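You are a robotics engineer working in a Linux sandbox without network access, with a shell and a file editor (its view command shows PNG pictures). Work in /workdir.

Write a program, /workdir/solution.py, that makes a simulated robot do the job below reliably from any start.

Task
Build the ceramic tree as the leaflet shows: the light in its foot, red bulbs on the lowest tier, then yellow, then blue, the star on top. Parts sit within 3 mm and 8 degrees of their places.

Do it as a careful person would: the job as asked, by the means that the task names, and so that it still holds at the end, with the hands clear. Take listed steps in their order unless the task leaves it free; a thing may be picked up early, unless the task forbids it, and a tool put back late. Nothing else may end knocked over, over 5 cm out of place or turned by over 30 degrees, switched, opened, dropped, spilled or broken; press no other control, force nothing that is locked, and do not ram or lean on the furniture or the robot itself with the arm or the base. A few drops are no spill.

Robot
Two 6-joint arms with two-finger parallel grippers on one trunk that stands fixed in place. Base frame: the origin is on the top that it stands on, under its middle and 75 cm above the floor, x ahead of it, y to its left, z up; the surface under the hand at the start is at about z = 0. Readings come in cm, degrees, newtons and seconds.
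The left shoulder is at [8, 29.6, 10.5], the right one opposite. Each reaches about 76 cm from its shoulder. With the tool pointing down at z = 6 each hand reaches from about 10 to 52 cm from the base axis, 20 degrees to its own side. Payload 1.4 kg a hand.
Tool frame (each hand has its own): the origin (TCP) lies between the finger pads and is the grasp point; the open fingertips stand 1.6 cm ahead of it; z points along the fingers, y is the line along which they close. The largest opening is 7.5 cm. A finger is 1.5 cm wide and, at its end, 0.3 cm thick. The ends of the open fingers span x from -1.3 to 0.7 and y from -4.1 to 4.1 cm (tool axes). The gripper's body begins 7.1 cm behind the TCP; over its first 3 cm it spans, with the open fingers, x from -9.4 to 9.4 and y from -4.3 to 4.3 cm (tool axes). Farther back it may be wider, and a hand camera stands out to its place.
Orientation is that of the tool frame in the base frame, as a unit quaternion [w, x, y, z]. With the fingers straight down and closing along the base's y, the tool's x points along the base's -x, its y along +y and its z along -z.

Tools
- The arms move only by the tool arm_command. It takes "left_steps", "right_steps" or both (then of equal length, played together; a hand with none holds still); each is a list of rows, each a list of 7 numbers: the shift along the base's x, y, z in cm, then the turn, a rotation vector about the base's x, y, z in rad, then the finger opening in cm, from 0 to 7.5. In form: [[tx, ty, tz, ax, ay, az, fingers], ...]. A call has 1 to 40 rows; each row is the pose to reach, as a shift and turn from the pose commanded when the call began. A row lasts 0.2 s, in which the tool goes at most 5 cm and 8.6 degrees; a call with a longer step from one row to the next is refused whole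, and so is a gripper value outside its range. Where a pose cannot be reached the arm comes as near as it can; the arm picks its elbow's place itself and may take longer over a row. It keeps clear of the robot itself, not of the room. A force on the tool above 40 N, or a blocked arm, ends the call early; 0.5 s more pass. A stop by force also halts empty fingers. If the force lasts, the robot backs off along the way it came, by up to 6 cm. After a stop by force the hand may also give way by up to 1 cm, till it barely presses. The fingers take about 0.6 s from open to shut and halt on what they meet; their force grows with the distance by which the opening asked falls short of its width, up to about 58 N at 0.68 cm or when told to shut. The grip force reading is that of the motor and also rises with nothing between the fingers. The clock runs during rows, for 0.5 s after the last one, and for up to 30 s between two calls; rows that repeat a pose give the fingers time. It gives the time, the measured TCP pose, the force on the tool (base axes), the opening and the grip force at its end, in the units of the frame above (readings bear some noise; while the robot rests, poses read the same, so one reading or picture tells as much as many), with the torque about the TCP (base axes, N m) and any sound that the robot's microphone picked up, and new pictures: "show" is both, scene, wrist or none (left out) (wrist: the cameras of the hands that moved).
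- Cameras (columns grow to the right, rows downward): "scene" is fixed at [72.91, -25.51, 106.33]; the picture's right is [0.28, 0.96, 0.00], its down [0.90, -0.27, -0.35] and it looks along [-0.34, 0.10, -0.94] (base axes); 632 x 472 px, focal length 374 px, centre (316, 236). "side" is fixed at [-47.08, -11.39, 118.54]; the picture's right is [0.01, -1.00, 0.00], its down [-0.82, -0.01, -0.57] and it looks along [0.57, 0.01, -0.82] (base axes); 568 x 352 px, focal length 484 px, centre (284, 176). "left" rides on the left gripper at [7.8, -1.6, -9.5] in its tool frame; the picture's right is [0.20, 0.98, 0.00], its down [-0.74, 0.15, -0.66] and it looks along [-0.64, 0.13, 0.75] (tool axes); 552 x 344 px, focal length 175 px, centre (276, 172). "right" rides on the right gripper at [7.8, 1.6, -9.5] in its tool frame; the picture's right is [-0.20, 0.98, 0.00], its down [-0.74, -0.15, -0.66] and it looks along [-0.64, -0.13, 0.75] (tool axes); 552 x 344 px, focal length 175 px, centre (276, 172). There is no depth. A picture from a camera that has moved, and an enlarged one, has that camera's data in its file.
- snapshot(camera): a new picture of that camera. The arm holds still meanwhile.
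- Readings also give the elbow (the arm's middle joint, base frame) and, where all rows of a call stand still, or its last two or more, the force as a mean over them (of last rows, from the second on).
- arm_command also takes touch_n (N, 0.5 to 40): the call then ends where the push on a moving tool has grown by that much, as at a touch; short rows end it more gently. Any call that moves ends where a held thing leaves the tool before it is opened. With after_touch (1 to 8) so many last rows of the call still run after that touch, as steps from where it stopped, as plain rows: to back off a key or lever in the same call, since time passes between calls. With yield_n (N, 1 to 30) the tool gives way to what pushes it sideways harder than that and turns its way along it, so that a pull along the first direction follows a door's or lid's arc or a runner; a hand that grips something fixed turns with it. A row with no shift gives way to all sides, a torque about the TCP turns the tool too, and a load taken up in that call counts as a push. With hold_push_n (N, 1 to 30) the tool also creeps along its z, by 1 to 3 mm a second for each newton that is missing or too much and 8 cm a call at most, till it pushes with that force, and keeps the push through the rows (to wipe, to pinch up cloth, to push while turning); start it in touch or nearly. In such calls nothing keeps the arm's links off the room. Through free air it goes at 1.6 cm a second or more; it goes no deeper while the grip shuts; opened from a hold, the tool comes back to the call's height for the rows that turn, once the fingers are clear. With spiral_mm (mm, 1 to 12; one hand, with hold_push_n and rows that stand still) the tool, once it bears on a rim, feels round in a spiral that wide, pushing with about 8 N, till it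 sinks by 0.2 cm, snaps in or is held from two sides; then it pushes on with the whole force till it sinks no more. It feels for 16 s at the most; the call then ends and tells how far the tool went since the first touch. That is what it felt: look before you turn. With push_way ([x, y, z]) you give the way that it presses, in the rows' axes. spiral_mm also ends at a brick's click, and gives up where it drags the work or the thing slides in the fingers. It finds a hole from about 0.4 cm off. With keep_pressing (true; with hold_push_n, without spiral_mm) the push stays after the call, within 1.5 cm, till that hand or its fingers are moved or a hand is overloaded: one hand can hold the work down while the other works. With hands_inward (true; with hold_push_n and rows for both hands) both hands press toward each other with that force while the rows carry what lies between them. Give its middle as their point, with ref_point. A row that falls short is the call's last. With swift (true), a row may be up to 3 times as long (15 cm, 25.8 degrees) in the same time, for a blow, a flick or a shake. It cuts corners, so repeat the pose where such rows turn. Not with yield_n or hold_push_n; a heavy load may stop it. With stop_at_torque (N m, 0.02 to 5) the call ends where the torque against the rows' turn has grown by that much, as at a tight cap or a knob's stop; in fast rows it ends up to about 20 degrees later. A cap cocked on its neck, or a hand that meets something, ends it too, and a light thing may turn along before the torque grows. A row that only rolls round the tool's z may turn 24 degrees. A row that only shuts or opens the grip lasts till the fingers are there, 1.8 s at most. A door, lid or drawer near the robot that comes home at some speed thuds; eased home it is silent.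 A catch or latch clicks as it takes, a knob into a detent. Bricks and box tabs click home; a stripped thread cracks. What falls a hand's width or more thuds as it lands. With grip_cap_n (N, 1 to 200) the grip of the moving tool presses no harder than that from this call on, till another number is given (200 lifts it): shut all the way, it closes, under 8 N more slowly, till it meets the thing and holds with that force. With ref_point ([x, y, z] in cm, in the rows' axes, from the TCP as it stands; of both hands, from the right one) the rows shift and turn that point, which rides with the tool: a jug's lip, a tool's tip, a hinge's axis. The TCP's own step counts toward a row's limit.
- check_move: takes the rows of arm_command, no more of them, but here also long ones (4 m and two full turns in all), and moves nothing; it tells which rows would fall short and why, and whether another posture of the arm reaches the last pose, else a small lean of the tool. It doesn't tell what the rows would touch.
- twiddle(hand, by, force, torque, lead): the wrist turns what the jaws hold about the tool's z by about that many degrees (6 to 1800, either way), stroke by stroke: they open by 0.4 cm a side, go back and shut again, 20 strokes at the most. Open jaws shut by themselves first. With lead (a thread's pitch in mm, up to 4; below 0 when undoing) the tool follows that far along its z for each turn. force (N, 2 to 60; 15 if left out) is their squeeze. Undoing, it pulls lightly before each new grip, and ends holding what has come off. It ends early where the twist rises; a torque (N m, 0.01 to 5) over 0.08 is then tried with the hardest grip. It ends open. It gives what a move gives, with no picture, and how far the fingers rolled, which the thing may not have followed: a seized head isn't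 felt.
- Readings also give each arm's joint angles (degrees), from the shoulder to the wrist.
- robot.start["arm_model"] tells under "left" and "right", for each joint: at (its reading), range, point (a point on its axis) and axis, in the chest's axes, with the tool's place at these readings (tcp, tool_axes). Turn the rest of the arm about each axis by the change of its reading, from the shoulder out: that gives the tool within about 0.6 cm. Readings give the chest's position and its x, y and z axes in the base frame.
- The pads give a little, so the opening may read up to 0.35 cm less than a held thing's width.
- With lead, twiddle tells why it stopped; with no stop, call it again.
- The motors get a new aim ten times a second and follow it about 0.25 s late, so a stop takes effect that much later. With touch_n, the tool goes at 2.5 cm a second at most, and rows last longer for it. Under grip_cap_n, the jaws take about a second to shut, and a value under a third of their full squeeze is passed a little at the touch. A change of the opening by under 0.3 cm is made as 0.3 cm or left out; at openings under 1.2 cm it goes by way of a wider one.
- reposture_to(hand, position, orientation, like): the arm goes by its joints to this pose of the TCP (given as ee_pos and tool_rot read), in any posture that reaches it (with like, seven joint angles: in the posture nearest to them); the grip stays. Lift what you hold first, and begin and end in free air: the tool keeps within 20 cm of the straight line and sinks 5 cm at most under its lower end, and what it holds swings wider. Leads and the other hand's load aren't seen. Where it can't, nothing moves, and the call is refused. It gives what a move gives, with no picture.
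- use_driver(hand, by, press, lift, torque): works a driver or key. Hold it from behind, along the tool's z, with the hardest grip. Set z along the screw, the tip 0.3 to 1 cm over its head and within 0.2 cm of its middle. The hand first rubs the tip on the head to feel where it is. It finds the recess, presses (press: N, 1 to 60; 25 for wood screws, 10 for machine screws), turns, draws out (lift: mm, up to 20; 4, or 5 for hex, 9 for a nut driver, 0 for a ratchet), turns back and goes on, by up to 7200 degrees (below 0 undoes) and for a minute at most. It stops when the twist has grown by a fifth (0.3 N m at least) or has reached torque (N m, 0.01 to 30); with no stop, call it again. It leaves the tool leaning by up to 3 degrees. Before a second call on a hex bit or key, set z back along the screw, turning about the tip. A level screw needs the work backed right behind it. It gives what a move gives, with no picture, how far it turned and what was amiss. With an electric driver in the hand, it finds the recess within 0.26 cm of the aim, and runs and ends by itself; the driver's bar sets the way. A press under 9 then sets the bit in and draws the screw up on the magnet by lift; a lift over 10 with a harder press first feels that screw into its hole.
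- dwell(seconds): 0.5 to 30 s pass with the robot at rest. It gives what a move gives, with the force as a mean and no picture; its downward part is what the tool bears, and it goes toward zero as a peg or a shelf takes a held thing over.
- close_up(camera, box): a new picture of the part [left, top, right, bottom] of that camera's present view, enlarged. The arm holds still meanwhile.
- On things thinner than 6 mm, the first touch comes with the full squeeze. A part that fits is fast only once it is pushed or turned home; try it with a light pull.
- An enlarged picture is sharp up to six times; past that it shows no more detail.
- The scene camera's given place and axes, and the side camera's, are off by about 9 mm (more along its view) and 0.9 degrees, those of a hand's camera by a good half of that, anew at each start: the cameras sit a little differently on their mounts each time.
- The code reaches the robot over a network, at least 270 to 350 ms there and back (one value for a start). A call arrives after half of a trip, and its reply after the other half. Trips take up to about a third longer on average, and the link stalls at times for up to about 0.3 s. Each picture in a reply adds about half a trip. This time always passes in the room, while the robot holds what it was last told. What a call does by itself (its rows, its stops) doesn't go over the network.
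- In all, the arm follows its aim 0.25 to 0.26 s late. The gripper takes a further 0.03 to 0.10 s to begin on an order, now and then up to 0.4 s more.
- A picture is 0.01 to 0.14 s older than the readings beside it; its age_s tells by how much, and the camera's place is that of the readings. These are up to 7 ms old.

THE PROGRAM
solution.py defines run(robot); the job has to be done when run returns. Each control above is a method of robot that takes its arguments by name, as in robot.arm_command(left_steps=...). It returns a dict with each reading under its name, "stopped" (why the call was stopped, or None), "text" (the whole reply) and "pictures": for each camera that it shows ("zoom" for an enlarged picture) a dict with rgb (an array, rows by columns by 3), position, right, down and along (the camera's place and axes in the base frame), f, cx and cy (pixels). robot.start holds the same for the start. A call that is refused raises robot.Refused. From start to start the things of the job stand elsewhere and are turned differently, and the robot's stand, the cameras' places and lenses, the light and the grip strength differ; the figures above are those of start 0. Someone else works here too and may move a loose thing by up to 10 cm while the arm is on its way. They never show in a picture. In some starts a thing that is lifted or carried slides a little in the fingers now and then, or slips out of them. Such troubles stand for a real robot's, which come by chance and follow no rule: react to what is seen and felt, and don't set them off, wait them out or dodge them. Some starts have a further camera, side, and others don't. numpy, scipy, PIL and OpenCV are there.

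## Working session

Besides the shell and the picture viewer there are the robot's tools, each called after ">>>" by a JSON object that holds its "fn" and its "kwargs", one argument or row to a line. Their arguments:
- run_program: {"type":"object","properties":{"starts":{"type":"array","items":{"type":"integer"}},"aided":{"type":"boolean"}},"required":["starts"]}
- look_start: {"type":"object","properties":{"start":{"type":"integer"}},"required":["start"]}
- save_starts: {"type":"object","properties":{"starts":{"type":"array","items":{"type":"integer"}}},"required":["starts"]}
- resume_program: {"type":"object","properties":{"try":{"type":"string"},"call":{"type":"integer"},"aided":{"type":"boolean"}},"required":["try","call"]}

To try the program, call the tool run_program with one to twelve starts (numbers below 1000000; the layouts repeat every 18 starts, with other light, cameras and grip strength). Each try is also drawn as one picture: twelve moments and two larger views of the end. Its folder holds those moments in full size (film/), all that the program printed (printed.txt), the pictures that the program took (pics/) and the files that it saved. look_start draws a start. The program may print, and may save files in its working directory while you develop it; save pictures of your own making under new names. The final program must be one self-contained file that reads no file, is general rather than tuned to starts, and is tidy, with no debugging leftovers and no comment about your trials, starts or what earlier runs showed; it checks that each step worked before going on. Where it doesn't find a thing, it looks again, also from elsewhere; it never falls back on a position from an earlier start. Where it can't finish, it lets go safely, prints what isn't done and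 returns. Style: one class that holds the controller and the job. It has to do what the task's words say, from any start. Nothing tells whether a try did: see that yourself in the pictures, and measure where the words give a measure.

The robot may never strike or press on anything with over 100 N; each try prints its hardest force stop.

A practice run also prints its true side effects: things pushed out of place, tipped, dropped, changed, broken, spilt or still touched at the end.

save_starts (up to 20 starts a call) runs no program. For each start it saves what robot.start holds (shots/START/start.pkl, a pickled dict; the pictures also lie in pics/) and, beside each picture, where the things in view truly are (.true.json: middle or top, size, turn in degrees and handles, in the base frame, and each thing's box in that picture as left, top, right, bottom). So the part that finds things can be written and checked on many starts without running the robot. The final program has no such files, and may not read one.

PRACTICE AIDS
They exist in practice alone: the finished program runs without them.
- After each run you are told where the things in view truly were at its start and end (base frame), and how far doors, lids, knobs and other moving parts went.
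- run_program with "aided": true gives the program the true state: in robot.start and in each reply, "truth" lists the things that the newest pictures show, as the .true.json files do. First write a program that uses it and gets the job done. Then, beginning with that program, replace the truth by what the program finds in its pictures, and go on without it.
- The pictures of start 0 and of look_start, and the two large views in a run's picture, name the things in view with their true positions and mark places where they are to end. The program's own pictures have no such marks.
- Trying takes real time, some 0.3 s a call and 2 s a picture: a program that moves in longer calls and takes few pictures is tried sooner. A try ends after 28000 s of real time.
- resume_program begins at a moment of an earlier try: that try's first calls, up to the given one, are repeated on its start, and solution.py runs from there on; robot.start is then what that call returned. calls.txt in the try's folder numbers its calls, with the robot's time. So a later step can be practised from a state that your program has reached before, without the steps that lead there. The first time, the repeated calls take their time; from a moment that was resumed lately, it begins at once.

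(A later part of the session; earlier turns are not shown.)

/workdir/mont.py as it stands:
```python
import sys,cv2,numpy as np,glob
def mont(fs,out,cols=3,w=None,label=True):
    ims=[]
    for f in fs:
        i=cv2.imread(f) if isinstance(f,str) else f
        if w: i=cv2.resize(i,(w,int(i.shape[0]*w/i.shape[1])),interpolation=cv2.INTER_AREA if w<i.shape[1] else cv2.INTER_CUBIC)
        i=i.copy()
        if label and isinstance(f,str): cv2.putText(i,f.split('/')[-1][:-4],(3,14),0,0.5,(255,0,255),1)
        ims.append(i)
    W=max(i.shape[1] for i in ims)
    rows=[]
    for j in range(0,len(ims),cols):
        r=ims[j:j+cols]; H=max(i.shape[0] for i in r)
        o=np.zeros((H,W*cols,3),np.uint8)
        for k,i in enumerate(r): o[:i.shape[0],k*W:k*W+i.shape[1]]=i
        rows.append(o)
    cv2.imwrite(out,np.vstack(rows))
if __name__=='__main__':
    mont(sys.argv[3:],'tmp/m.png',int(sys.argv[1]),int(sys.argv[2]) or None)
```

View /workdir/tmp/m.png

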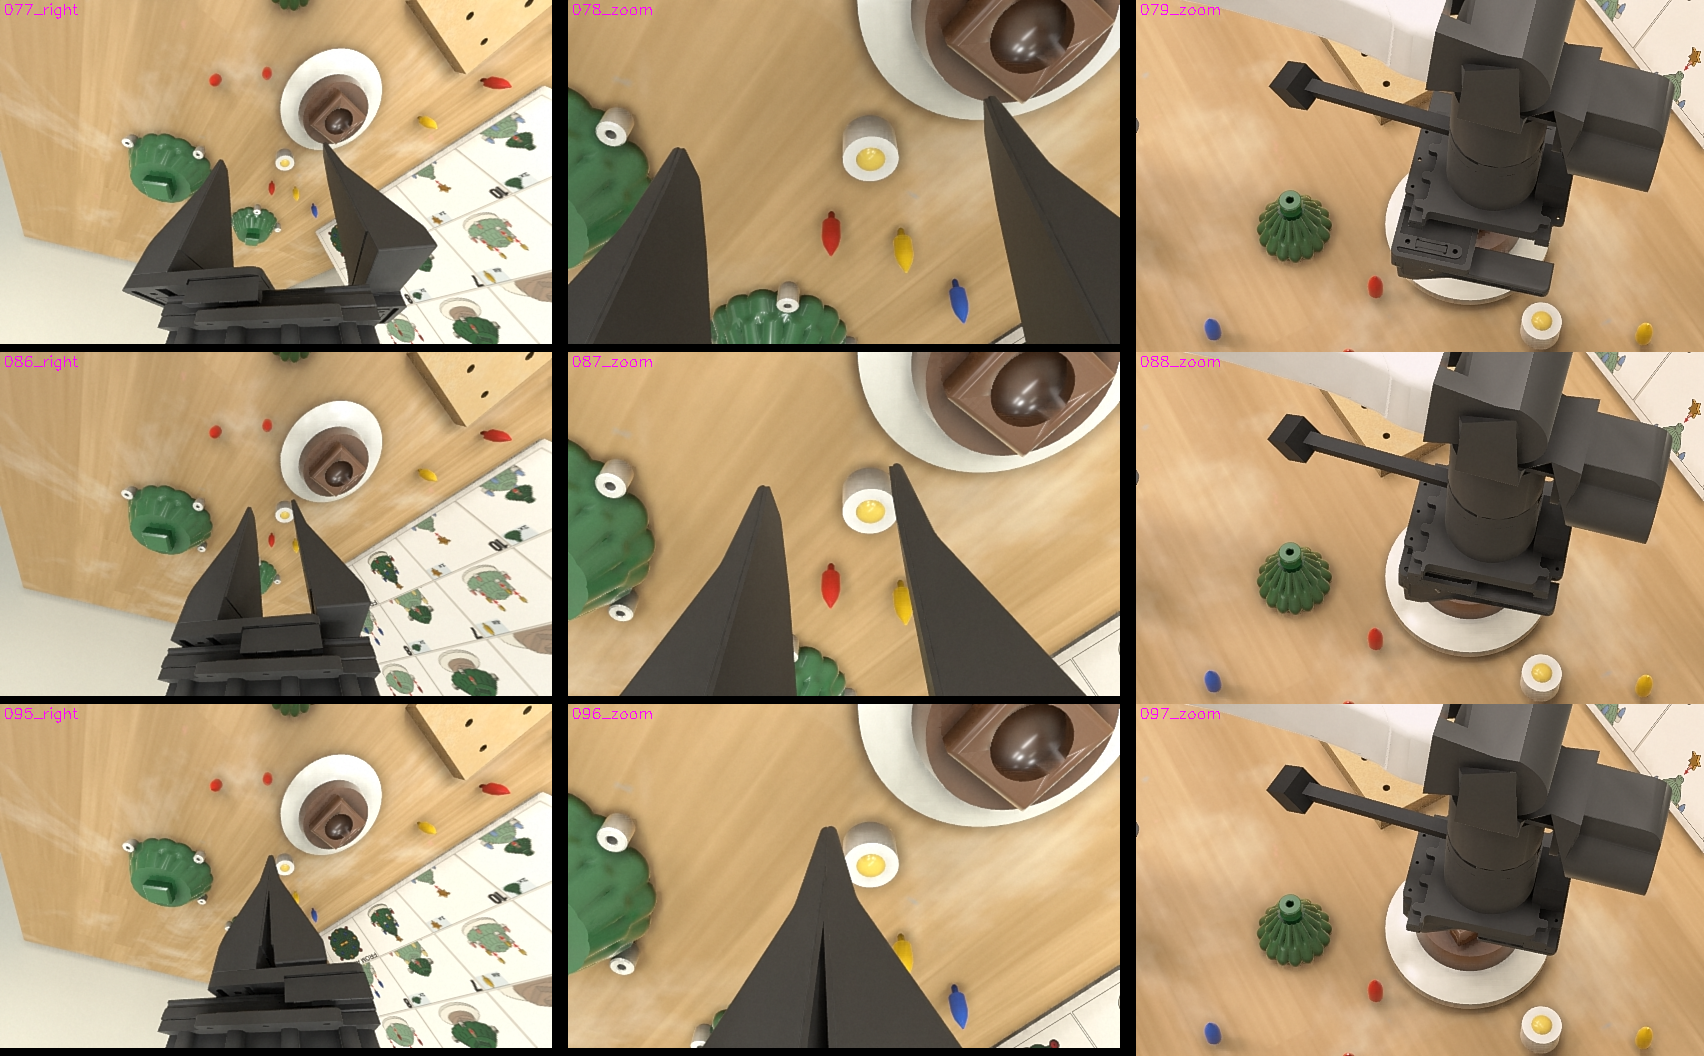

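```bash
cd /workdir; mkdir -p dev; cat > dev/kin.py <<'EOF'
import numpy as np
from scipy.spatial.transform import Rotation
np.set_printoptions(precision=2,suppress=True,linewidth=170)
BASE={'left':np.array([6.,30.,0.]),'right':np.array([6.,-30.,0.])}
L1,L2,BEND=26.4,np.hypot(24.5,6.),np.arctan2(6.,24.5)
LO={'right':np.radians([-148,-88,2,-88,-88,-118.]),'left':np.radians([-173,-88,2,-88,-88,-118.])}
HI={'right':np.radians([173,118,175,88,88,118.]),'left':np.radians([148,118,175,88,88,118.])}
def rv(v): return Rotation.from_rotvec(v).as_matrix()
def logR(R): return Rotation.from_matrix(R).as_rotvec()
def rz(a): c,s=np.cos(a),np.sin(a); return np.array([[c,-s,0],[s,c,0],[0,0,1.]])
def ry(a): c,s=np.cos(a),np.sin(a); return np.array([[c,0,s],[0,1.,0],[-s,0,c]])
def rx(a): c,s=np.cos(a),np.sin(a); return np.array([[1.,0,0],[0,c,-s],[0,s,c]])
def T(R,p): M=np.eye(4); M[:3,:3]=R; M[:3,3]=p; return M
def inv(M): return T(M[:3,:3].T,-M[:3,:3].T@M[:3,3])
def att(psi,th): return rz(psi)@ry(-th)@np.diag([-1.,1,-1])
TOOL=np.array([[0,0,1.],[0,1,0],[-1,0,0]])
def chain(h,q):
    """joint points and axes"""
    R=rz(q[0]); n=R[:,1]
    p0=BASE[h]; p1=p0+R@[2,0,10.5]
    R=R@ry(q[1]); p2=p1+R@[0,0,L1]
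    R=R@ry(q[2]-np.pi/2); p3=p2+R@[24.5,0,6]
    R=R@ry(q[3]); p4=p3+R@[7.4,0,0]; a4=-R[:,2]
    R=R@rz(-q[4]); a5=R[:,0]
    R=R@rx(q[5]); t=p4+R@[16.63,0,-4.4]
    return [p0,p1,p2,p3,p4,p4],[np.array([0,0,1.]),n,n,n,a4,a5],T(R@TOOL,t)
def fk(h,q): return chain(h,q)[2]
def ik(h,M):
    R=M[:3,:3]; w=M[:3,3]-4.4*R[:,0]-16.63*R[:,2]-BASE[h]
    q0=np.arctan2(w[1],w[0]); A=rz(-q0); w=A@w; Rl=A@R@TOOL.T
    z=Rl[:,0]; q4=-np.arcsin(np.clip(z[1],-1,1)); pitch=np.arctan2(-z[2],z[0])
    Rr=(ry(pitch)@rz(-q4)).T@Rl; q5=np.arctan2(Rr[2,1],Rr[1,1])
    a=w[0]-7.4*np.cos(pitch)-2; b=w[2]+7.4*np.sin(pitch)-10.5
    d=np.hypot(a,b)
    if d>L1+L2 or d<3: return None
    q1=np.arctan2(a,b)-np.arccos((L1**2+d*d-L2**2)/(2*L1*d))
    q2=np.pi-np.arccos((L1**2+L2**2-d*d)/(2*L1*L2))+BEND
    q3=(pitch-(q1+q2-np.pi/2)+np.pi)%(2*np.pi)-np.pi
    return np.array([q0,q1,q2,q3,q4,q5])
def margin(h,q): return -1 if q is None else np.degrees(min((q-LO[h]).min(),(HI[h]-q).min()))
def qread(h,r):
    a=np.radians(np.delete(r[h+'_joint angles'],2)); a[4]-=np.pi/2
    if h=='left': a[[0,4,5]]*=-1
    return a
def pose(h,r):
    q=r[h+'_tool_rot']; return T(Rotation.from_quat(list(q[1:])+[q[0]]).as_matrix(),r[h+'_ee_pos'])
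def camT(p): return T(np.array([p['right'],p['down'],p['along']]).T,p['position'])
def _cam(s):
    al=np.array([-0.644,-0.133*s,0.7535]); al/=np.linalg.norm(al); r=np.array([-0.2025*s,0.979,0]); r-=al*(al@r); r/=np.linalg.norm(r)
    return T(np.array([r,np.cross(al,r),al]).T,[7.85,1.63*s,-9.5])
CAM={'right':_cam(1),'left':_cam(-1)}
def proj(p,X):
    d=np.asarray(X,float)-p['position']; z=d@p['along']
    return np.stack([p['cx']+p['f']*(d@p['right'])/z, p['cy']+p['f']*(d@p['down'])/z],-1)
if __name__=='__main__':
    import pickle
    for i in (0,5):
        s=pickle.load(open(f'/workdir/shots/{i}/start.pkl','rb'))
        for h in BASE:
            q=qread(h,s); M=pose(h,s); print(np.degrees(q),np.degrees(ik(h,M)),fk(h,q)[:3,3]-M[:3,3])
    rng=np.random.default_rng(0); e=[]
    for k in range(1000):
        q=rng.uniform(LO['right'],HI['right']); q[1]=rng.uniform(-.3,1.5); q[2]=rng.uniform(.4,2.5); q[3]=abs(q[3]); q2=ik('right',fk('right',q)); e.append(np.abs(q-q2).max()<1e-6)
    print(np.mean(e))
    print('feasible tilt range for r,z (heading=azimuth)')
    for z in (2,6,10,15,20,25,30):
        o=[]
        for r in (12,16,20,25,30,35,40,45,50,55,60,65,70,74):
            ok=[t for t in range(-60,100,2) if (q:=ik('right',T(att(0,np.radians(t)),BASE['right']+[r,0,z]))) is not None and margin('right',q)>3 and q[2]>np.radians(25)]
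            o.append('%d:%s..%s'%(r,ok[0],ok[-1]) if ok else '%d:-'%r)
        print(z,' '.join(o))
EOF
python3 dev/kin.py
```

```text
[-11.1   4.2  97.2  79.6  -0.  -11.3] [-11.11   4.18  97.27  79.61  -0.02 -11.34] [ 0.03 -0.    0.02]
[ 0.4 26.1 73.3 82.3 -0.3  0.6] [ 0.42 26.13 73.3  82.29 -0.36  0.64] [-0.01 -0.03  0.02]
[-11.9  24.8  73.9  81.9   0.3 -11.8] [-11.84  24.78  73.94  81.91   0.36 -11.73] [ 0.01 -0.02  0.  ]
[ 0.5 25.3 76.6 78.7 -0.3  0.5] [ 0.49 25.31 76.65 78.72 -0.35  0.49] [ 0.03 -0.01  0.02]
0.997
feasible tilt range for r,z (heading=azimuth)
2 12:-60..42 16:-50..50 20:-42..52 25:-34..56 30:-26..64 35:-18..78 40:-10..80 45:-2..84 50:10..88 55:20..92 60:32..98 65:44..98 70:56..98 74:70..98
6 12:-46..46 16:-38..54 20:-32..64 25:-26..64 30:-18..70 35:-12..84 40:-4..86 45:4..88 50:12..92 55:24..96 60:36..98 65:46..98 70:58..98 74:72..98
10 12:-24..52 16:-22..60 20:-20..68 25:-16..74 30:-10..78 35:-6..88 40:0..92 45:8..94 50:18..96 55:28..98 60:38..98 65:50..98 70:62..98 74:74..98
15 12:4..58 16:-2..66 20:-4..76 25:-4..86 30:0..88 35:4..98 40:8..98 45:14..98 50:24..98 55:34..98 60:44..98 65:54..98 70:66..98 74:78..98
20 12:22..58 16:16..74 20:12..82 25:10..98 30:10..98 35:14..98 40:18..98 45:22..98 50:32..98 55:40..98 60:50..98 65:60..98 70:72..98 74:84..98
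25 12:36..58 16:30..82 20:24..92 25:22..98 30:22..98 35:22..98 40:26..98 45:32..98 50:40..98 55:48..98 60:58..98 65:66..98 70:78..98 74:92..98
30 12:48..58 16:40..82 20:36..98 25:32..98 30:32..98 35:32..98 40:36..98 45:40..98 50:48..98 55:56..98 60:64..98 65:74..98 70:86..98 74:-
```

```bash
cd /workdir; cat > dev/base.py <<'EOF'
import sys,pickle,time
from kin import *
class Dev:
    def __init__(s,robot):
        s.robot=robot; s.r=robot.start
        s.cmd={h:pose(h,s.r) for h in BASE}; s.w={h:s.r[h+'_grip_width'] for h in BASE}
        for h in BASE: s.w[h]=min(7.5,max(0,s.w[h]))
        s.log=[]
    def rows(s,h,poses,w=None,**k):
        if w is not None: s.w[h]=w
        for i in range(0,len(poses),40):
            C=s.cmd[h]
            rows=[[*map(float,P[:3,3]-C[:3,3]),*map(float,logR(P[:3,:3]@C[:3,:3].T)),float(s.w[h])] for P in poses[i:i+40]]
            s.r=s.robot.arm_command(**{h+'_steps':rows},**k); s.cmd[h]=poses[i:i+40][-1].copy()
            if s.r['stopped'] or 'out of reach' in s.r['text']: print('!!',s.r['stopped'],[l for l in s.r['text'].split('\n') if 'reach' in l])
        return s.r
    def line(s,h,M,step=4.,ang=7.5,w=None,**k):
        C=s.cmd[h]; d=M[:3,3]-C[:3,3]; a=logR(M[:3,:3]@C[:3,:3].T)
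        n=int(max(1,np.ceil(np.linalg.norm(d)/step),np.ceil(np.degrees(np.linalg.norm(a))/ang)))
        return s.rows(h,[T(rv(a*t)@C[:3,:3],C[:3,3]+d*t) for t in np.arange(1,n+1)/n],w,**k)
    def joint(s,h,M,w=None,**k):
        q0=ik(h,s.cmd[h]); q1=ik(h,M); n=1
        while True:
            P=[fk(h,q0+(q1-q0)*t) for t in np.arange(n+1)/n]
            if all(np.linalg.norm(a[:3,3]-b[:3,3])<4.5 and np.linalg.norm(logR(a[:3,:3]@b[:3,:3].T))<0.14 for a,b in zip(P,P[1:])): break
            n+=1
        return s.rows(h,P[1:],w,**k)
    def meas(s,h): return pose(h,s.r)
    def settle(s,h,M,n=2,tol=0.08):
        for i in range(n):
            A=s.meas(h); d=M[:3,3]-A[:3,3]; a=logR(M[:3,:3]@A[:3,:3].T)
            if np.linalg.norm(d)<tol and np.linalg.norm(a)<0.01: break
            s.line(h,T(rv(a)@s.cmd[h][:3,:3],s.cmd[h][:3,3]+d))
    def zoom(s,cam,X,half,tag='',p0=None):
        if p0 is None:
            C=s.meas(cam)@CAM[cam]; p0=dict(position=C[:3,3],right=C[:3,0],down=C[:3,1],along=C[:3,2],f=174.9,cx=276,cy=172); W,H=552,344
        else: H,W=p0['rgb'].shape[:2]
        c=proj(p0,X); hh=max(half*p0['f']/((X-p0['position'])@p0['along']),H/12); hw=hh*W/H
        if hh>=H/2: z=s.robot.snapshot(camera=cam)['pictures'][cam]
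        else:
            c=np.clip(c,[hw,hh],[W-hw,H-hh])
            z=s.robot.close_up(camera=cam,box=[int(c[0]-hw),int(c[1]-hh),int(c[0]+hw),int(c[1]+hh)])['pictures']['zoom']
        s.log.append(dict(tag=tag,cam=cam,pic=z,r={k:v for k,v in s.r.items() if k not in('pictures','text')},cmd={h:s.cmd[h].copy() for h in BASE}))
        return z
    def lookpose(s,h,X,psi,th,d,px=(276,95)):
        R=att(psi,th); ray=R@CAM[h][:3,:3]@np.array([(px[0]-276)/174.9,(px[1]-172)/174.9,1]); ray/=np.linalg.norm(ray)
        return T(R,X-d*ray-R@CAM[h][:3,3])
    def save(s): pickle.dump(s.log,open('log.pkl','wb'))
def azim(h,X): return np.arctan2(X[1]-BASE[h][1],X[0]-BASE[h][0])
EOF
cat > solution.py <<'EOF'
import sys; sys.path.insert(0,'/workdir/dev')
from base import *
def run(robot):
    D=Dev(robot); tr={t['name']:t for t in robot.start['truth']}
    for h in BASE:
        M=D.cmd[h].copy(); M[:3,:3]=att(0,np.radians(20)); M[:3,3]=BASE[h]+[27,0,22]; D.joint(h,M,show='scene')
    for t in D.r['truth']: tr.setdefault(t['name'],t)
    jobs=[('right','large tree tier',9.5),('right','battery light',2.5),('right','medium tree tier',8),('right','tree foot',8),('left','small tree tier',6.5),('left',[40.3,11.5,2.5],4.5),('left',[29.5,23.5,3.3],4.5)]
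    for h,name,half in jobs:
        X=np.array(tr[name]['centre'] if isinstance(name,str) else name); az=azim(h,X)
        for dpsi,th,d in [(-70,0,22),(-35,25,24),(0,-5,24),(0,35,26),(40,10,24),(75,20,24)]:
            if half<5: d-=3
            M=D.lookpose(h,X,az+np.radians(dpsi),np.radians(th),d); q=ik(h,M)
            if margin(h,q)<2 or M[2,3]<9.5 or (h=='left' and dpsi<-50): print('skip',name,dpsi,th); continue
            D.joint(h,M)
            D.zoom(h,X,100,tag=(str(name),'wide')); D.zoom(h,X,half,tag=(str(name),'zoom'))
        M=T(att(az,np.radians(20)),BASE[h]+[27*np.cos(az),27*np.sin(az),22]); D.joint(h,M)
    print(D.r.get('truth'))
    D.save()
EOF
```

```text
(no output)
```

>>> {"fn": "run_program", "kwargs": {
  "starts": [12],
  "aided": true
}}

```text
start 12: the program ran to its end; ended at 101 s after 90 calls; force stops 0; side effects: none; picture: runs/005_start12/film.png
truly, at the start (base frame, cm): tree foot middle [37.7, -2.2, 2.8], turned -97.0 degrees; battery light middle [40.7, -35.6, 1.3], turned -92.0 degrees; large tree tier middle [23.8, -37.6, 3.0], turned 54.0 degrees; red peg bulb middle [20.3, -5.7, 1.9], turned 82.0 degrees; red peg bulb middle [18.4, 0.9, 1.9], turned 91.0 degrees; red peg bulb middle [11.5, -3.4, 1.9], turned 87.0 degrees; red peg bulb middle [11.0, -10.9, 1.9], turned 54.0 degrees; medium tree tier middle [43.9, -18.8, 2.8], turned -89.0 degrees; yellow peg bulb middle [23.3, 29.1, 1.9], turned -152.0 degrees; yellow peg bulb middle [14.9, 2.9, 1.9], turned 62.0 degrees; yellow peg bulb middle [40.5, 17.2, 1.9], turned -52.0 degrees; yellow peg bulb middle [48.3, 22.3, 1.9], turned 114.0 degrees; small tree tier middle [24.4, 40.6, 2.6], turned -54.0 degrees; blue peg bulb middle [24.9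, 20.9, 1.9], turned -159.0 degrees; blue peg bulb middle [23.7, -11.8, 1.9], turned 168.0 degrees; blue peg bulb middle [41.6, 40.3, 1.9], turned 21.0 degrees
truly, at the end (base frame, cm): tree foot middle [37.7, -2.2, 2.8], turned -97.0 degrees; battery light middle [40.7, -35.6, 1.3], turned -92.0 degrees; large tree tier middle [23.8, -37.6, 3.0], turned 54.0 degrees; red peg bulb middle [20.3, -5.7, 1.9], turned 82.0 degrees; red peg bulb middle [18.4, 0.9, 1.9], turned 91.0 degrees; red peg bulb middle [11.5, -3.4, 1.9], turned 87.0 degrees; red peg bulb middle [11.0, -10.9, 1.9], turned 54.0 degrees; medium tree tier middle [43.9, -18.8, 2.8], turned -89.0 degrees; yellow peg bulb middle [23.3, 29.1, 1.9], turned -152.0 degrees; yellow peg bulb middle [14.9, 2.9, 1.9], turned 62.0 degrees; yellow peg bulb middle [40.5, 17.2, 1.9], turned -52.0 degrees; yellow peg bulb middle [48.3, 22.3, 1.9], turned 114.0 degrees; small tree tier middle [24.4, 40.6, 2.6], turned -54.0 degrees; blue peg bulb middle [24.9, 20.9, 1.9], turned -159.0 degrees; blue peg bulb middle [23.7, -11.8, 1.9], turned 168.0 degrees; blue peg bulb middle [41.6, 40.3, 1.9], turned 21.0 degrees
arge tree tier 0 -5
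skip large tree tier 75 20
skip battery light 0 -5
skip medium tree tier -70 0
skip medium tree tier 0 -5
skip medium tree tier 75 20
skip tree foot -70 0
skip tree foot 0 -5
skip tree foot 40 10
skip tree foot 75 20
skip small tree tier -70 0
skip small tree tier 0 -5
skip [40.3, 11.5, 2.5] -70 0
skip [40.3, 11.5, 2.5] 0 -5
skip [29.5, 23.5, 3.3] -70 0
[{'name': 'tree foot', 'centre': [37.7, -2.2, 2.8], 'size': [13.2, 13.2, 5.6], 'yaw': -97.0, 'tilt': 0, 'foot_top_z': [0.0, 5.6]}, {'name': 'battery light', 'centre': [40.7, -35.6, 1.3], 'size': [3.0, 3.0, 2.6], 'yaw': -92.0, 'tilt': 0, 'foot_top_z': [0.0, 2.6]}, {'name': 'large tree tier', 'centre': [23.8, -37.6, 3.0], 'size': [13.6, 13.6, 6.0], 'yaw': 54.0, 'tilt': 0, 'foot_top_z': [0.0, 6.0]}, {'name': 'red peg bulb', 'centre': [20.3, -5.7, 1.9], 'size': [1.2, 1.2, 3.7], 'yaw': 82.0, 'tilt': 0, 'foot_top_z': [0.0, 3.7]}, {'name': 'red peg bulb', 'centre': [18.4, 0.9, 1.9], 'size': [1.2, 1.2, 3.7], 'yaw': 91.0, 'tilt': 0, 'foot_top_z': [0.0, 3.7]}, {'name': 'red peg bulb', 'centre': [11.5, -3.4, 1.9], 'size': [1.2, 1.2, 3.7], 'yaw': 87.0, 'tilt': 0, 'foot_top_z': [0.0, 3.7]}, {'name': 'red peg bulb', 'centre': [11.0, -10.9, 1.9], 'size': [1.2, 1.2, 3.7], 'yaw': 54.0, 'tilt': 0, 'foot_top_z': [0.0, 3.7]}, {'name': 'medium tree tier', 'centre': [43.9, -18.8, 2.8], 'size': [13.1, 13.1, 5.6], 'yaw': -89.0, 'tilt': 0, 'foot_top_z': [0.0, 5.6]}, {'name': 'yellow peg bulb', 'centre': [23.3, 29.1, 1.9], 'size': [1.2, 1.2, 3.7], 'yaw': -152.0, 'tilt': 0, 'foot_top_z': [0.0, 3.7]}, {'name': 'yellow peg bulb', 'centre': [14.9, 2.9, 1.9], 'size': [1.2, 1.2, 3.7], 'yaw': 62.0, 'tilt': 0, 'foot_top_z': [0.0, 3.7]}, {'name': 'yellow peg bulb', 'centre': [40.5, 17.2, 1.9], 'size': [1.2, 1.2, 3.7], 'yaw': -52.0, 'tilt': 0, 'foot_top_z':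 [0.0, 3.7]}, {'name': 'yellow peg bulb', 'centre': [48.3, 22.3, 1.9], 'size': [1.2, 1.2, 3.7], 'yaw': 114.0, 'tilt': 0, 'foot_top_z': [0.0, 3.7]}, {'name': 'small tree tier', 'centre': [24.4, 40.6, 2.6], 'size': [8.2, 8.2, 5.2], 'yaw': -54.0, 'tilt': 0, 'foot_top_z': [0.0, 5.2]}, {'name': 'blue peg bulb', 'centre': [24.9, 20.9, 1.9], 'size': [1.2, 1.2, 3.7], 'yaw': -159.0, 'tilt': 0, 'foot_top_z': [0.0, 3.7]}, {'name': 'blue peg bulb', 'centre': [23.7, -11.8, 1.9], 'size': [1.2, 1.2, 3.7], 'yaw': 168.0, 'tilt': 0, 'foot_top_z': [0.0, 3.7]}, {'name': 'blue peg bulb', 'centre': [41.6, 40.3, 1.9], 'size': [1.2, 1.2, 3.7], 'yaw': 21.0, 'tilt': 0, 'foot_top_z': [0.0, 3.7]}]
```

```bash
cd /workdir; python3 -c "
import pickle,cv2
from mont import mont
L=pickle.load(open('runs/005_start12/log.pkl','rb'))
ims=[]
for i,l in enumerate(L):
    if l['tag'][1]=='zoom':
        im=l['pic']['rgb'][...,::-1].copy(); cv2.putText(im,str(i),(3,20),0,0.7,(255,0,255),2); ims.append(im)
print(len(ims), L[1]['pic']['position'], L[1]['pic']['right'], L[1]['pic']['f'],L[1]['pic']['cx'])
mont(ims[:14],'tmp/m.png',4,480); mont(ims[14:],'tmp/m2.png',4,480)
"
```

```text
27 [ 25.51 -31.37  23.99] [ 0.9689 -0.2471  0.0037] 362.4 283.3
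```

View /workdir/tmp/m.png

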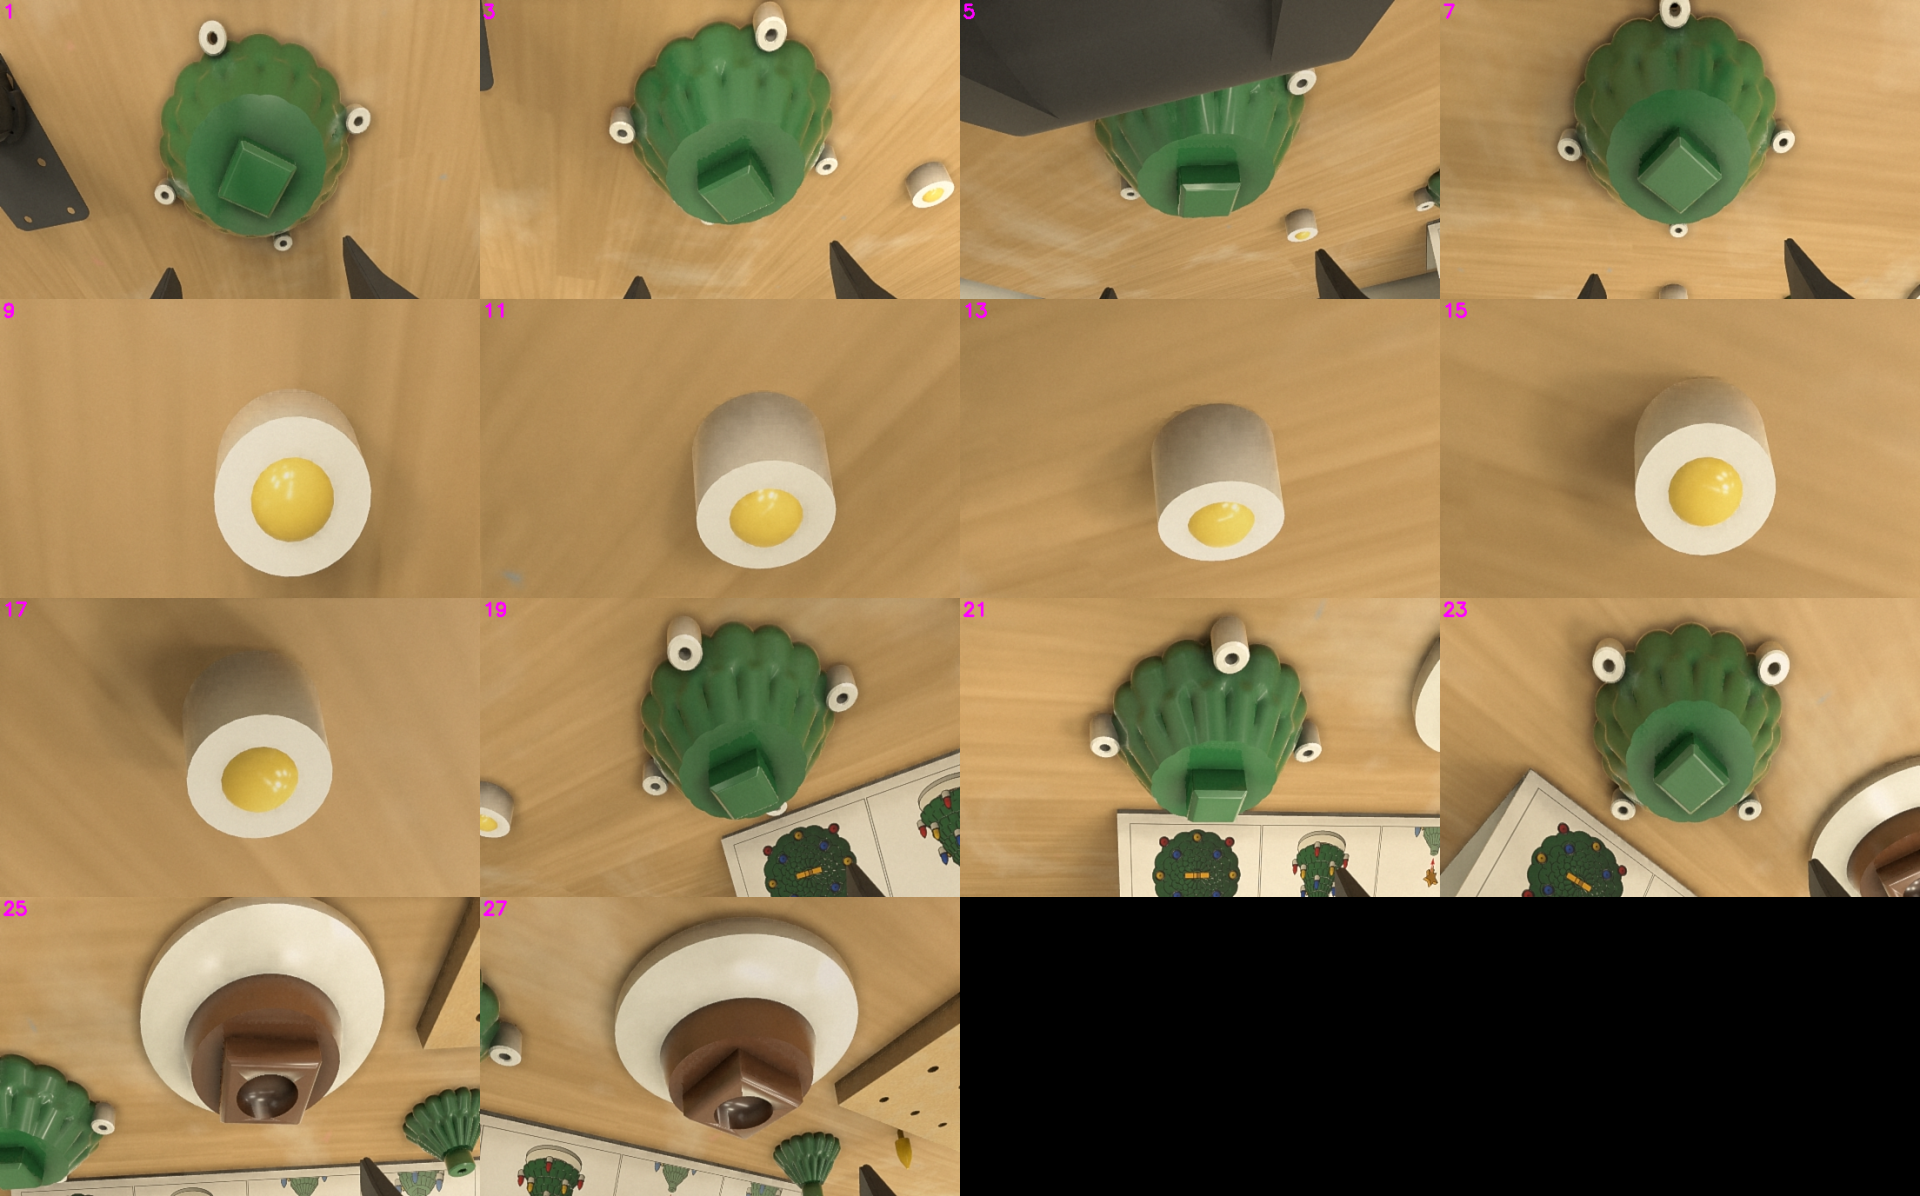

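View /workdir/tmp/m2.png

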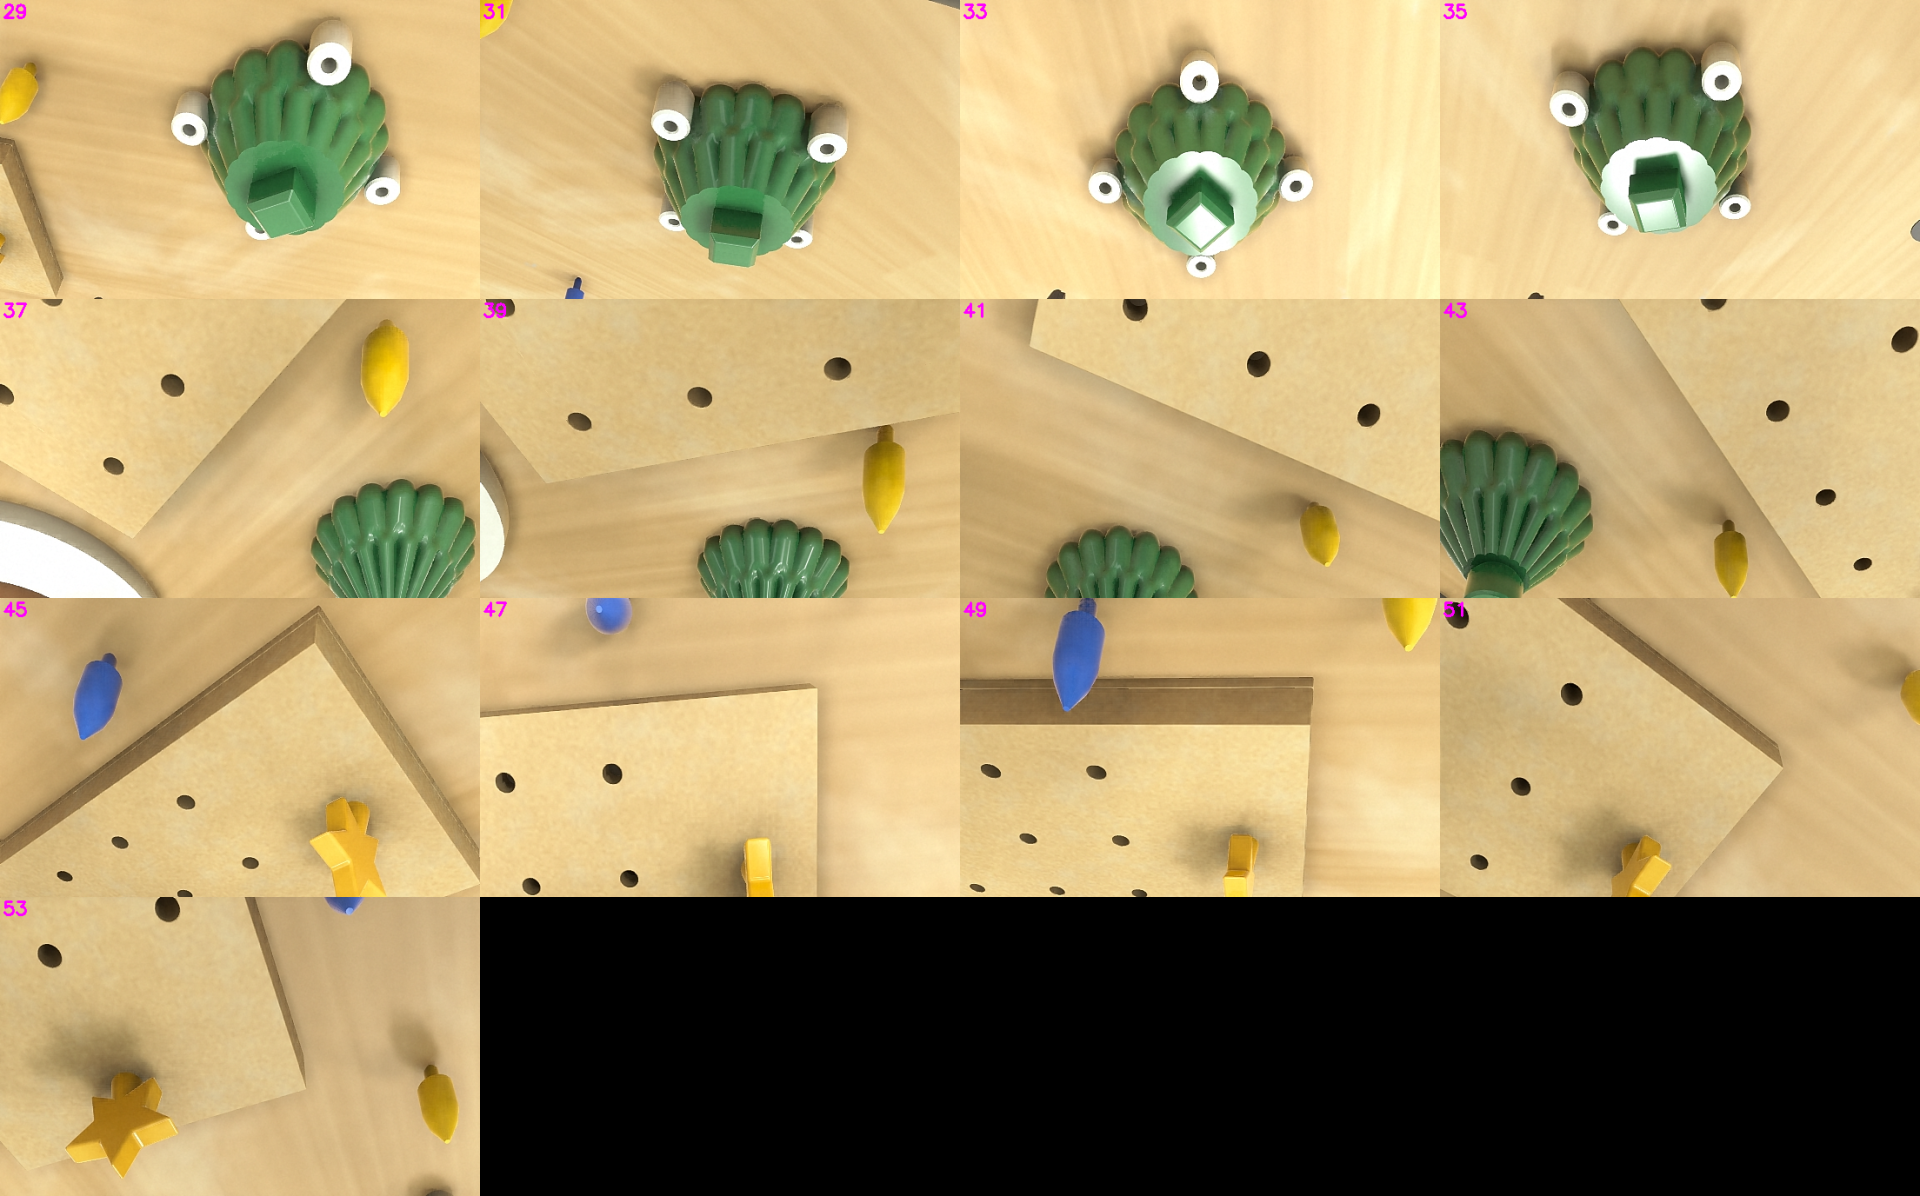

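```bash
cd /workdir; cat > dev/fit0.py <<'EOF'
import pickle,cv2,sys
from kin import *
from scipy.optimize import least_squares
from scipy.ndimage import map_coordinates
def holes(pic):
    """dark blobs fully inside white"""
    rgb=pic['rgb'].astype(np.float32); B=rgb[...,2]; mx=rgb.max(2)
    white=((B>0.72*mx)&(B>140)).astype(np.uint8)
    cs,hi=cv2.findContours(white,cv2.RETR_CCOMP,cv2.CHAIN_APPROX_NONE); out=[]
    for c,h in zip(cs,hi[0] if hi is not None else []):
        if h[3]>=0 and len(c)>=8:
            e=cv2.fitEllipse(c); out.append((e[0][0]+.5,e[0][1]+.5,max(e[1])))
    return np.array(out).reshape(-1,3)
def P2(pic,X): return np.stack([pic['cx']+pic['f']*X[...,0]/X[...,2],pic['cy']+pic['f']*X[...,1]/X[...,2]],-1)
def app(M,X): return X@M[:3,:3].T+M[:3,3]
def circ(c,r,n=32):
    a=np.arange(n)*2*np.pi/n; N=np.stack([np.cos(a),np.sin(a),0*a],1)
    return np.asarray(c)+r*N,np.stack([-N[:,1],N[:,0],0*a],1),N
def search(pic,img,Tco,P,Tn,N,reach,sign):
    u=P2(pic,app(Tco,P)); t=P2(pic,app(Tco,P+.01*Tn))-u; o=P2(pic,app(Tco,P+.01*N))-u
    n=np.stack([t[:,1],-t[:,0]],1); n/=np.linalg.norm(n,axis=1)[:,None]; n*=np.sign((n*o).sum(1))[:,None]
    s=np.arange(-reach-1,reach+1.01,.5); q=u[:,None]+n[:,None]*s[None,:,None]
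    v=map_coordinates(img,[q[...,1]-.5,q[...,0]-.5],order=1,mode='nearest')
    g=(v[:,2:]-v[:,:-2]); g=np.abs(g) if sign==0 else sign*g
    k=np.clip(g[:,1:-1].argmax(1)+1,1,g.shape[1]-2); i=np.arange(len(k))
    a,b,c=g[i,k-1],g[i,k],g[i,k+1]; d=np.clip(.5*(a-c)/np.minimum(a-2*b+c,-1e-9),-.5,.5)
    off=s[k+1]+.5*d
    return u+n*off[:,None],n,b
def D6(x): return T(rv(x[:3]),x[3:6])
if __name__=='__main__':
    L=pickle.load(open('/workdir/runs/005_start12/log.pkl','rb'))
    for name,idx,pos,yaw,R0,ph in [('large',[1,3,7],(23.8,-37.6),54,7.3,45),('medium',[19,21,23],(43.9,-18.8),-89,5.8,0),('small',[29,31,33,35],(24.4,40.6),-54,4.6,45)]:
        O=T(rz(np.radians(yaw)),[*pos,0]); zs=1.9
        S=np.array([[R0*np.cos(a),R0*np.sin(a),zs] for a in np.radians(ph+90*np.arange(4))])
        for i in idx:
            pic=L[i]['pic']; C=camT(pic); Tco=inv(C)@O; H=holes(pic); u=P2(pic,app(Tco,S))
            best=None
            for a in H:
                for b in u:
                    d=np.linalg.norm(u[:,None]+a[:2]-b-H[None,:,:2],axis=2); sc=np.minimum(d.min(1),25).sum()
                    if best is None or sc<best[0]: best=(sc,d.argmin(1),d.min(1)<25)
            ok=best[2]; uv=H[best[1]][ok,:2]
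            x=least_squares(lambda x:np.r_[(P2(pic,app(Tco@D6(x),S[ok]))-uv).ravel(),x*.01],np.zeros(6)).x
            Tco=Tco@D6(x); img=cv2.GaussianBlur(pic['rgb'][...,2].astype(np.float32),(0,0),.6); par=np.array([.72,.3])
            for it,reach in enumerate((3,2,2)):
                def model(par): return [circ(c,r) for c in S[ok] for r in par]
                M=[search(pic,img,Tco,*m,reach,[-1,1][j%2]) for j,m in enumerate(model(par))]
                def res(x): return np.concatenate([((P2(pic,app(Tco@D6(x),m[0]))-q)*n).sum(1)*(g>8) for m,(q,n,g) in zip(model(x[6:]),M)])
                r=least_squares(res,np.r_[np.zeros(6),par],loss='cauchy',f_scale=.3); Tco=Tco@D6(r.x); par=r.x[6:]
            Ct=O@inv(Tco); h=L[i]['cam']; A=C@inv(CAM[h]); At=Ct@inv(CAM[h])
            print(name,i,ok.sum(),'ro,ri %.3f %.3f'%tuple(par),'rms %.2f'%np.median(np.abs(r.fun)),'cam dpos',Ct[:3,3]-C[:3,3],'tcp dpos',At[:3,3]-A[:3,3],'rot(tool)',np.degrees(logR(A[:3,:3].T@At[:3,:3])),'q',np.degrees(ik(h,A)).round())
EOF
cd dev; python3 fit0.py
```

```text
large 1 2 ro,ri 0.786 0.291 rms 0.25 cam dpos [-0.73  1.35  1.12] tcp dpos [-0.36  1.41  1.  ] rot(tool) [ 0.19  0.9  -2.9 ] q [-38. -11. 110.  81.   0.  55.]
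large 3 3 ro,ri 0.800 0.290 rms 0.25 cam dpos [-1.42  0.69  0.6 ] tcp dpos [-1.12  0.91  0.45] rot(tool) [ 0.05  0.98 -2.78] q [ -5. -34. 121.  77.  19.  51.]
large 7 4 ro,ri 0.780 0.282 rms 0.26 cam dpos [-0.44 -0.84  0.74] tcp dpos [-0.54 -0.28  0.72] rot(tool) [-1.21  0.02 -2.66] q [-24. -18. 110.  80.  -6. -41.]
medium 19 2 ro,ri 0.689 0.456 rms 0.00 cam dpos [ 0.55  7.09 -1.89] tcp dpos [-2.75  2.76 -1.23] rot(tool) [24.27  3.36 10.52] q [23.  7. 90. 63. 16. 39.]
medium 21 3 ro,ri 0.791 0.276 rms 0.31 cam dpos [-0.47 -1.04  0.26] tcp dpos [-0.6  -0.64  0.03] rot(tool) [-0.19  1.29 -2.92] q [ 16. -14. 114.  45.   0.   0.]
medium 23 4 ro,ri 0.785 0.283 rms 0.27 cam dpos [ 0.62 -0.78  0.78] tcp dpos [ 0.2  -0.61  0.6 ] rot(tool) [-0.59  1.11 -2.54] q [ 16.  27.  61.  84.  -6. -39.]
small 29 3 ro,ri 0.810 0.292 rms 0.28 cam dpos [-0.07 -0.86  0.42] tcp dpos [-0.25 -1.33  0.03] rot(tool) [ 3.69  1.58 -0.99] q [ 47. -29. 119.  74.  19.  49.]
small 31 4 ro,ri 0.807 0.284 rms 0.25 cam dpos [-0.36 -1.07  0.35] tcp dpos [-0.46 -1.36 -0.44] rot(tool) [ 1.24  3.73 -0.06] q [ 31. -55. 130.  70.   1.   0.]
small 33 3 ro,ri 0.806 0.289 rms 0.15 cam dpos [ 0.46 -0.88  1.1 ] tcp dpos [ 0.17 -1.42  0.45] rot(tool) [-1.15  4.3   0.88] q [ 30. -15. 109.  78.  -6. -39.]
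small 35 4 ro,ri 0.807 0.288 rms 0.23 cam dpos [ 0.64 -0.58  0.59] tcp dpos [ 0.33 -0.9   0.32] rot(tool) [-3.47  2.13  1.46] q [ 16. -15. 109.  85. -20. -89.]
```

```bash
cd /workdir; cat > solution.py <<'EOF'
import sys; sys.path.insert(0,'/workdir/dev')
from base import *
sys.stdout=open('dbg.txt','w',buffering=1)
def low(M):
    P=np.array([[0,4,1.6],[0,-4,1.6],[-9.4,4.3,-7],[-9.4,-4.3,-7],[9.4,1.6,-8.5],[-4,7,-7],[-4,-7,-7]])@M[:3,:3].T+M[:3,3]
    return P[:,2].min(),P[:,0].max()
def run(robot):
    D=Dev(robot); rng=np.random.default_rng(1)
    for h in BASE:
        M=D.cmd[h].copy(); M[:3,:3]=att(0,np.radians(20)); M[:3,3]=BASE[h]+[27,0,22]; D.joint(h,M)
    # gripper shape
    D.joint('left',T(att(np.radians(-80),np.radians(50)),[28,12,18]))
    for psi,w in ((0,7.5),(0,1.2),(90,1.2),(90,7.5),(-90,7.5)):
        D.joint('right',T(att(np.radians(psi+10),0),[32,-17,13]),w=w); D.line('right',D.cmd['right'])
        D.zoom('left',np.array([32,-17,19.]),13,tag=('grip',psi,w))
    D.joint('left',T(att(0,np.radians(20)),BASE['left']+[27,0,22]))
    h='right'; n=0; X=np.array([33.5,-27.5,2.])
    while n<64:
        R=att(rng.uniform(-1.9,1.9),rng.uniform(-.4,.7))@rx(rng.uniform(-.4,.4))
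        px=(rng.uniform(220,330),rng.uniform(60,120))
        ray=R@CAM[h][:3,:3]@np.array([(px[0]-276)/174.9,(px[1]-172)/174.9,1]); ray/=np.linalg.norm(ray)
        M=T(R,X-rng.uniform(24,40)*ray-R@CAM[h][:3,3]); q=ik(h,M); q0=ik(h,D.cmd[h])
        if margin(h,q)<4 or ray[2]>-.6 or q[2]<.5 or q[1]<-.7 or abs(q[0])>.7 or np.abs(q-q0).max()>1.3: continue
        if any((l:=low(fk(h,q0+(q-q0)*t)))[0]<9.5 or l[1]>48 for t in np.linspace(0.1,1,10)): continue
        D.joint(h,M); D.zoom(h,X,15,tag=('cal',n)); n+=1
        if n%8==0:
            for sg in (1,-1):
                D.joint(h,fk(h,q+sg*.04)); D.joint(h,M); D.zoom(h,X,15,tag=('cal',n,sg))
    D.save()
EOF
```

```text
(no output)
```

>>> {"fn": "run_program", "kwargs": {
  "starts": [13]
}}

```text
start 13: the program ran to its end; ended at 241 s after 195 calls; force stops 0; side effects: none; picture: runs/006_start13/film.png
truly, at the start (base frame, cm): tree foot middle [31.5, -3.0, 2.8], turned -90.0 degrees; battery light middle [41.9, -2.4, 1.3], turned -151.0 degrees; large tree tier middle [32.9, -35.8, 3.0], turned -80.0 degrees; red peg bulb middle [11.6, 20.0, 1.9], turned -134.0 degrees; red peg bulb middle [44.5, 17.3, 1.9], turned 68.0 degrees; red peg bulb middle [19.1, -4.2, 1.9], turned -114.0 degrees; red peg bulb middle [47.1, 24.7, 1.9], turned -115.0 degrees; medium tree tier middle [33.7, -19.4, 2.8], turned -86.0 degrees; yellow peg bulb middle [45.7, 29.8, 1.9], turned -154.0 degrees; yellow peg bulb middle [47.7, -3.3, 1.9], turned 120.0 degrees; yellow peg bulb middle [50.0, -12.9, 1.9], turned -86.0 degrees; yellow peg bulb middle [46.6, 21.2, 1.9], turned 145.0 degrees; small tree tier middle [25.1, 44.7, 2.6], turned 64.0 degrees; blue peg bulb middle [25.3, 32.0, 1.9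], turned 152.0 degrees; blue peg bulb middle [44.2, 13.3, 1.9], turned 47.0 degrees; blue peg bulb middle [35.3, 28.0, 0.6], turned 0.0 degrees
truly, at the end (base frame, cm): tree foot middle [31.5, -3.0, 2.8], turned -90.0 degrees; battery light middle [41.9, -2.4, 1.3], turned -151.0 degrees; large tree tier middle [32.9, -35.8, 3.0], turned -80.0 degrees; red peg bulb middle [11.6, 20.0, 1.9], turned -134.0 degrees; red peg bulb middle [44.5, 17.3, 1.9], turned 68.0 degrees; red peg bulb middle [19.1, -4.2, 1.9], turned -114.0 degrees; red peg bulb middle [47.1, 24.7, 1.9], turned -115.0 degrees; medium tree tier middle [33.7, -19.4, 2.8], turned -86.0 degrees; yellow peg bulb middle [45.7, 29.8, 1.9], turned -154.0 degrees; yellow peg bulb middle [47.7, -3.3, 1.9], turned 120.0 degrees; yellow peg bulb middle [46.6, 21.2, 1.9], turned 145.0 degrees; small tree tier middle [25.1, 44.7, 2.6], turned 64.0 degrees; blue peg bulb middle [25.3, 32.0, 1.9], turned 152.0 degrees; blue peg bulb middle [44.2, 13.3, 1.9], turned 47.0 degrees; blue peg bulb middle [35.3, 28.0, 0.6], turned 0.0 degrees; blue peg bulb middle [33.5, 35.7, 1.9], turned -57.0 degrees
```

```bash
cd /workdir; cat runs/006_start13/dbg.txt; cd dev; python3 -c "
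import pickle,cv2,sys
sys.path.append('..')
from mont import mont
from fit0 import *
L=pickle.load(open('../runs/006_start13/log.pkl','rb'))
ims=[]
for l in L[:5]:
    p=l['pic']; im=cv2.resize((255*(p['rgb'][...,::-1]/255.)**.6).astype(np.uint8),None,fx=1.5,fy=1.5,interpolation=cv2.INTER_CUBIC); M=pose('right',l['r'])
    for x in range(-12,13,2):
        for z in range(-22,3,2):
            u=proj(p,app(M,np.array([x,0,z] if l['tag'][1]==0 else [0,x,z])))*1.5
            cv2.circle(im,(int(u[0]),int(u[1])),3 if x==0 and z==0 else 1,(0,0,255),-1)
    ims.append(im)
mont(ims[:4],'../tmp/m.png',2)
"
```

```text
(no output)
```

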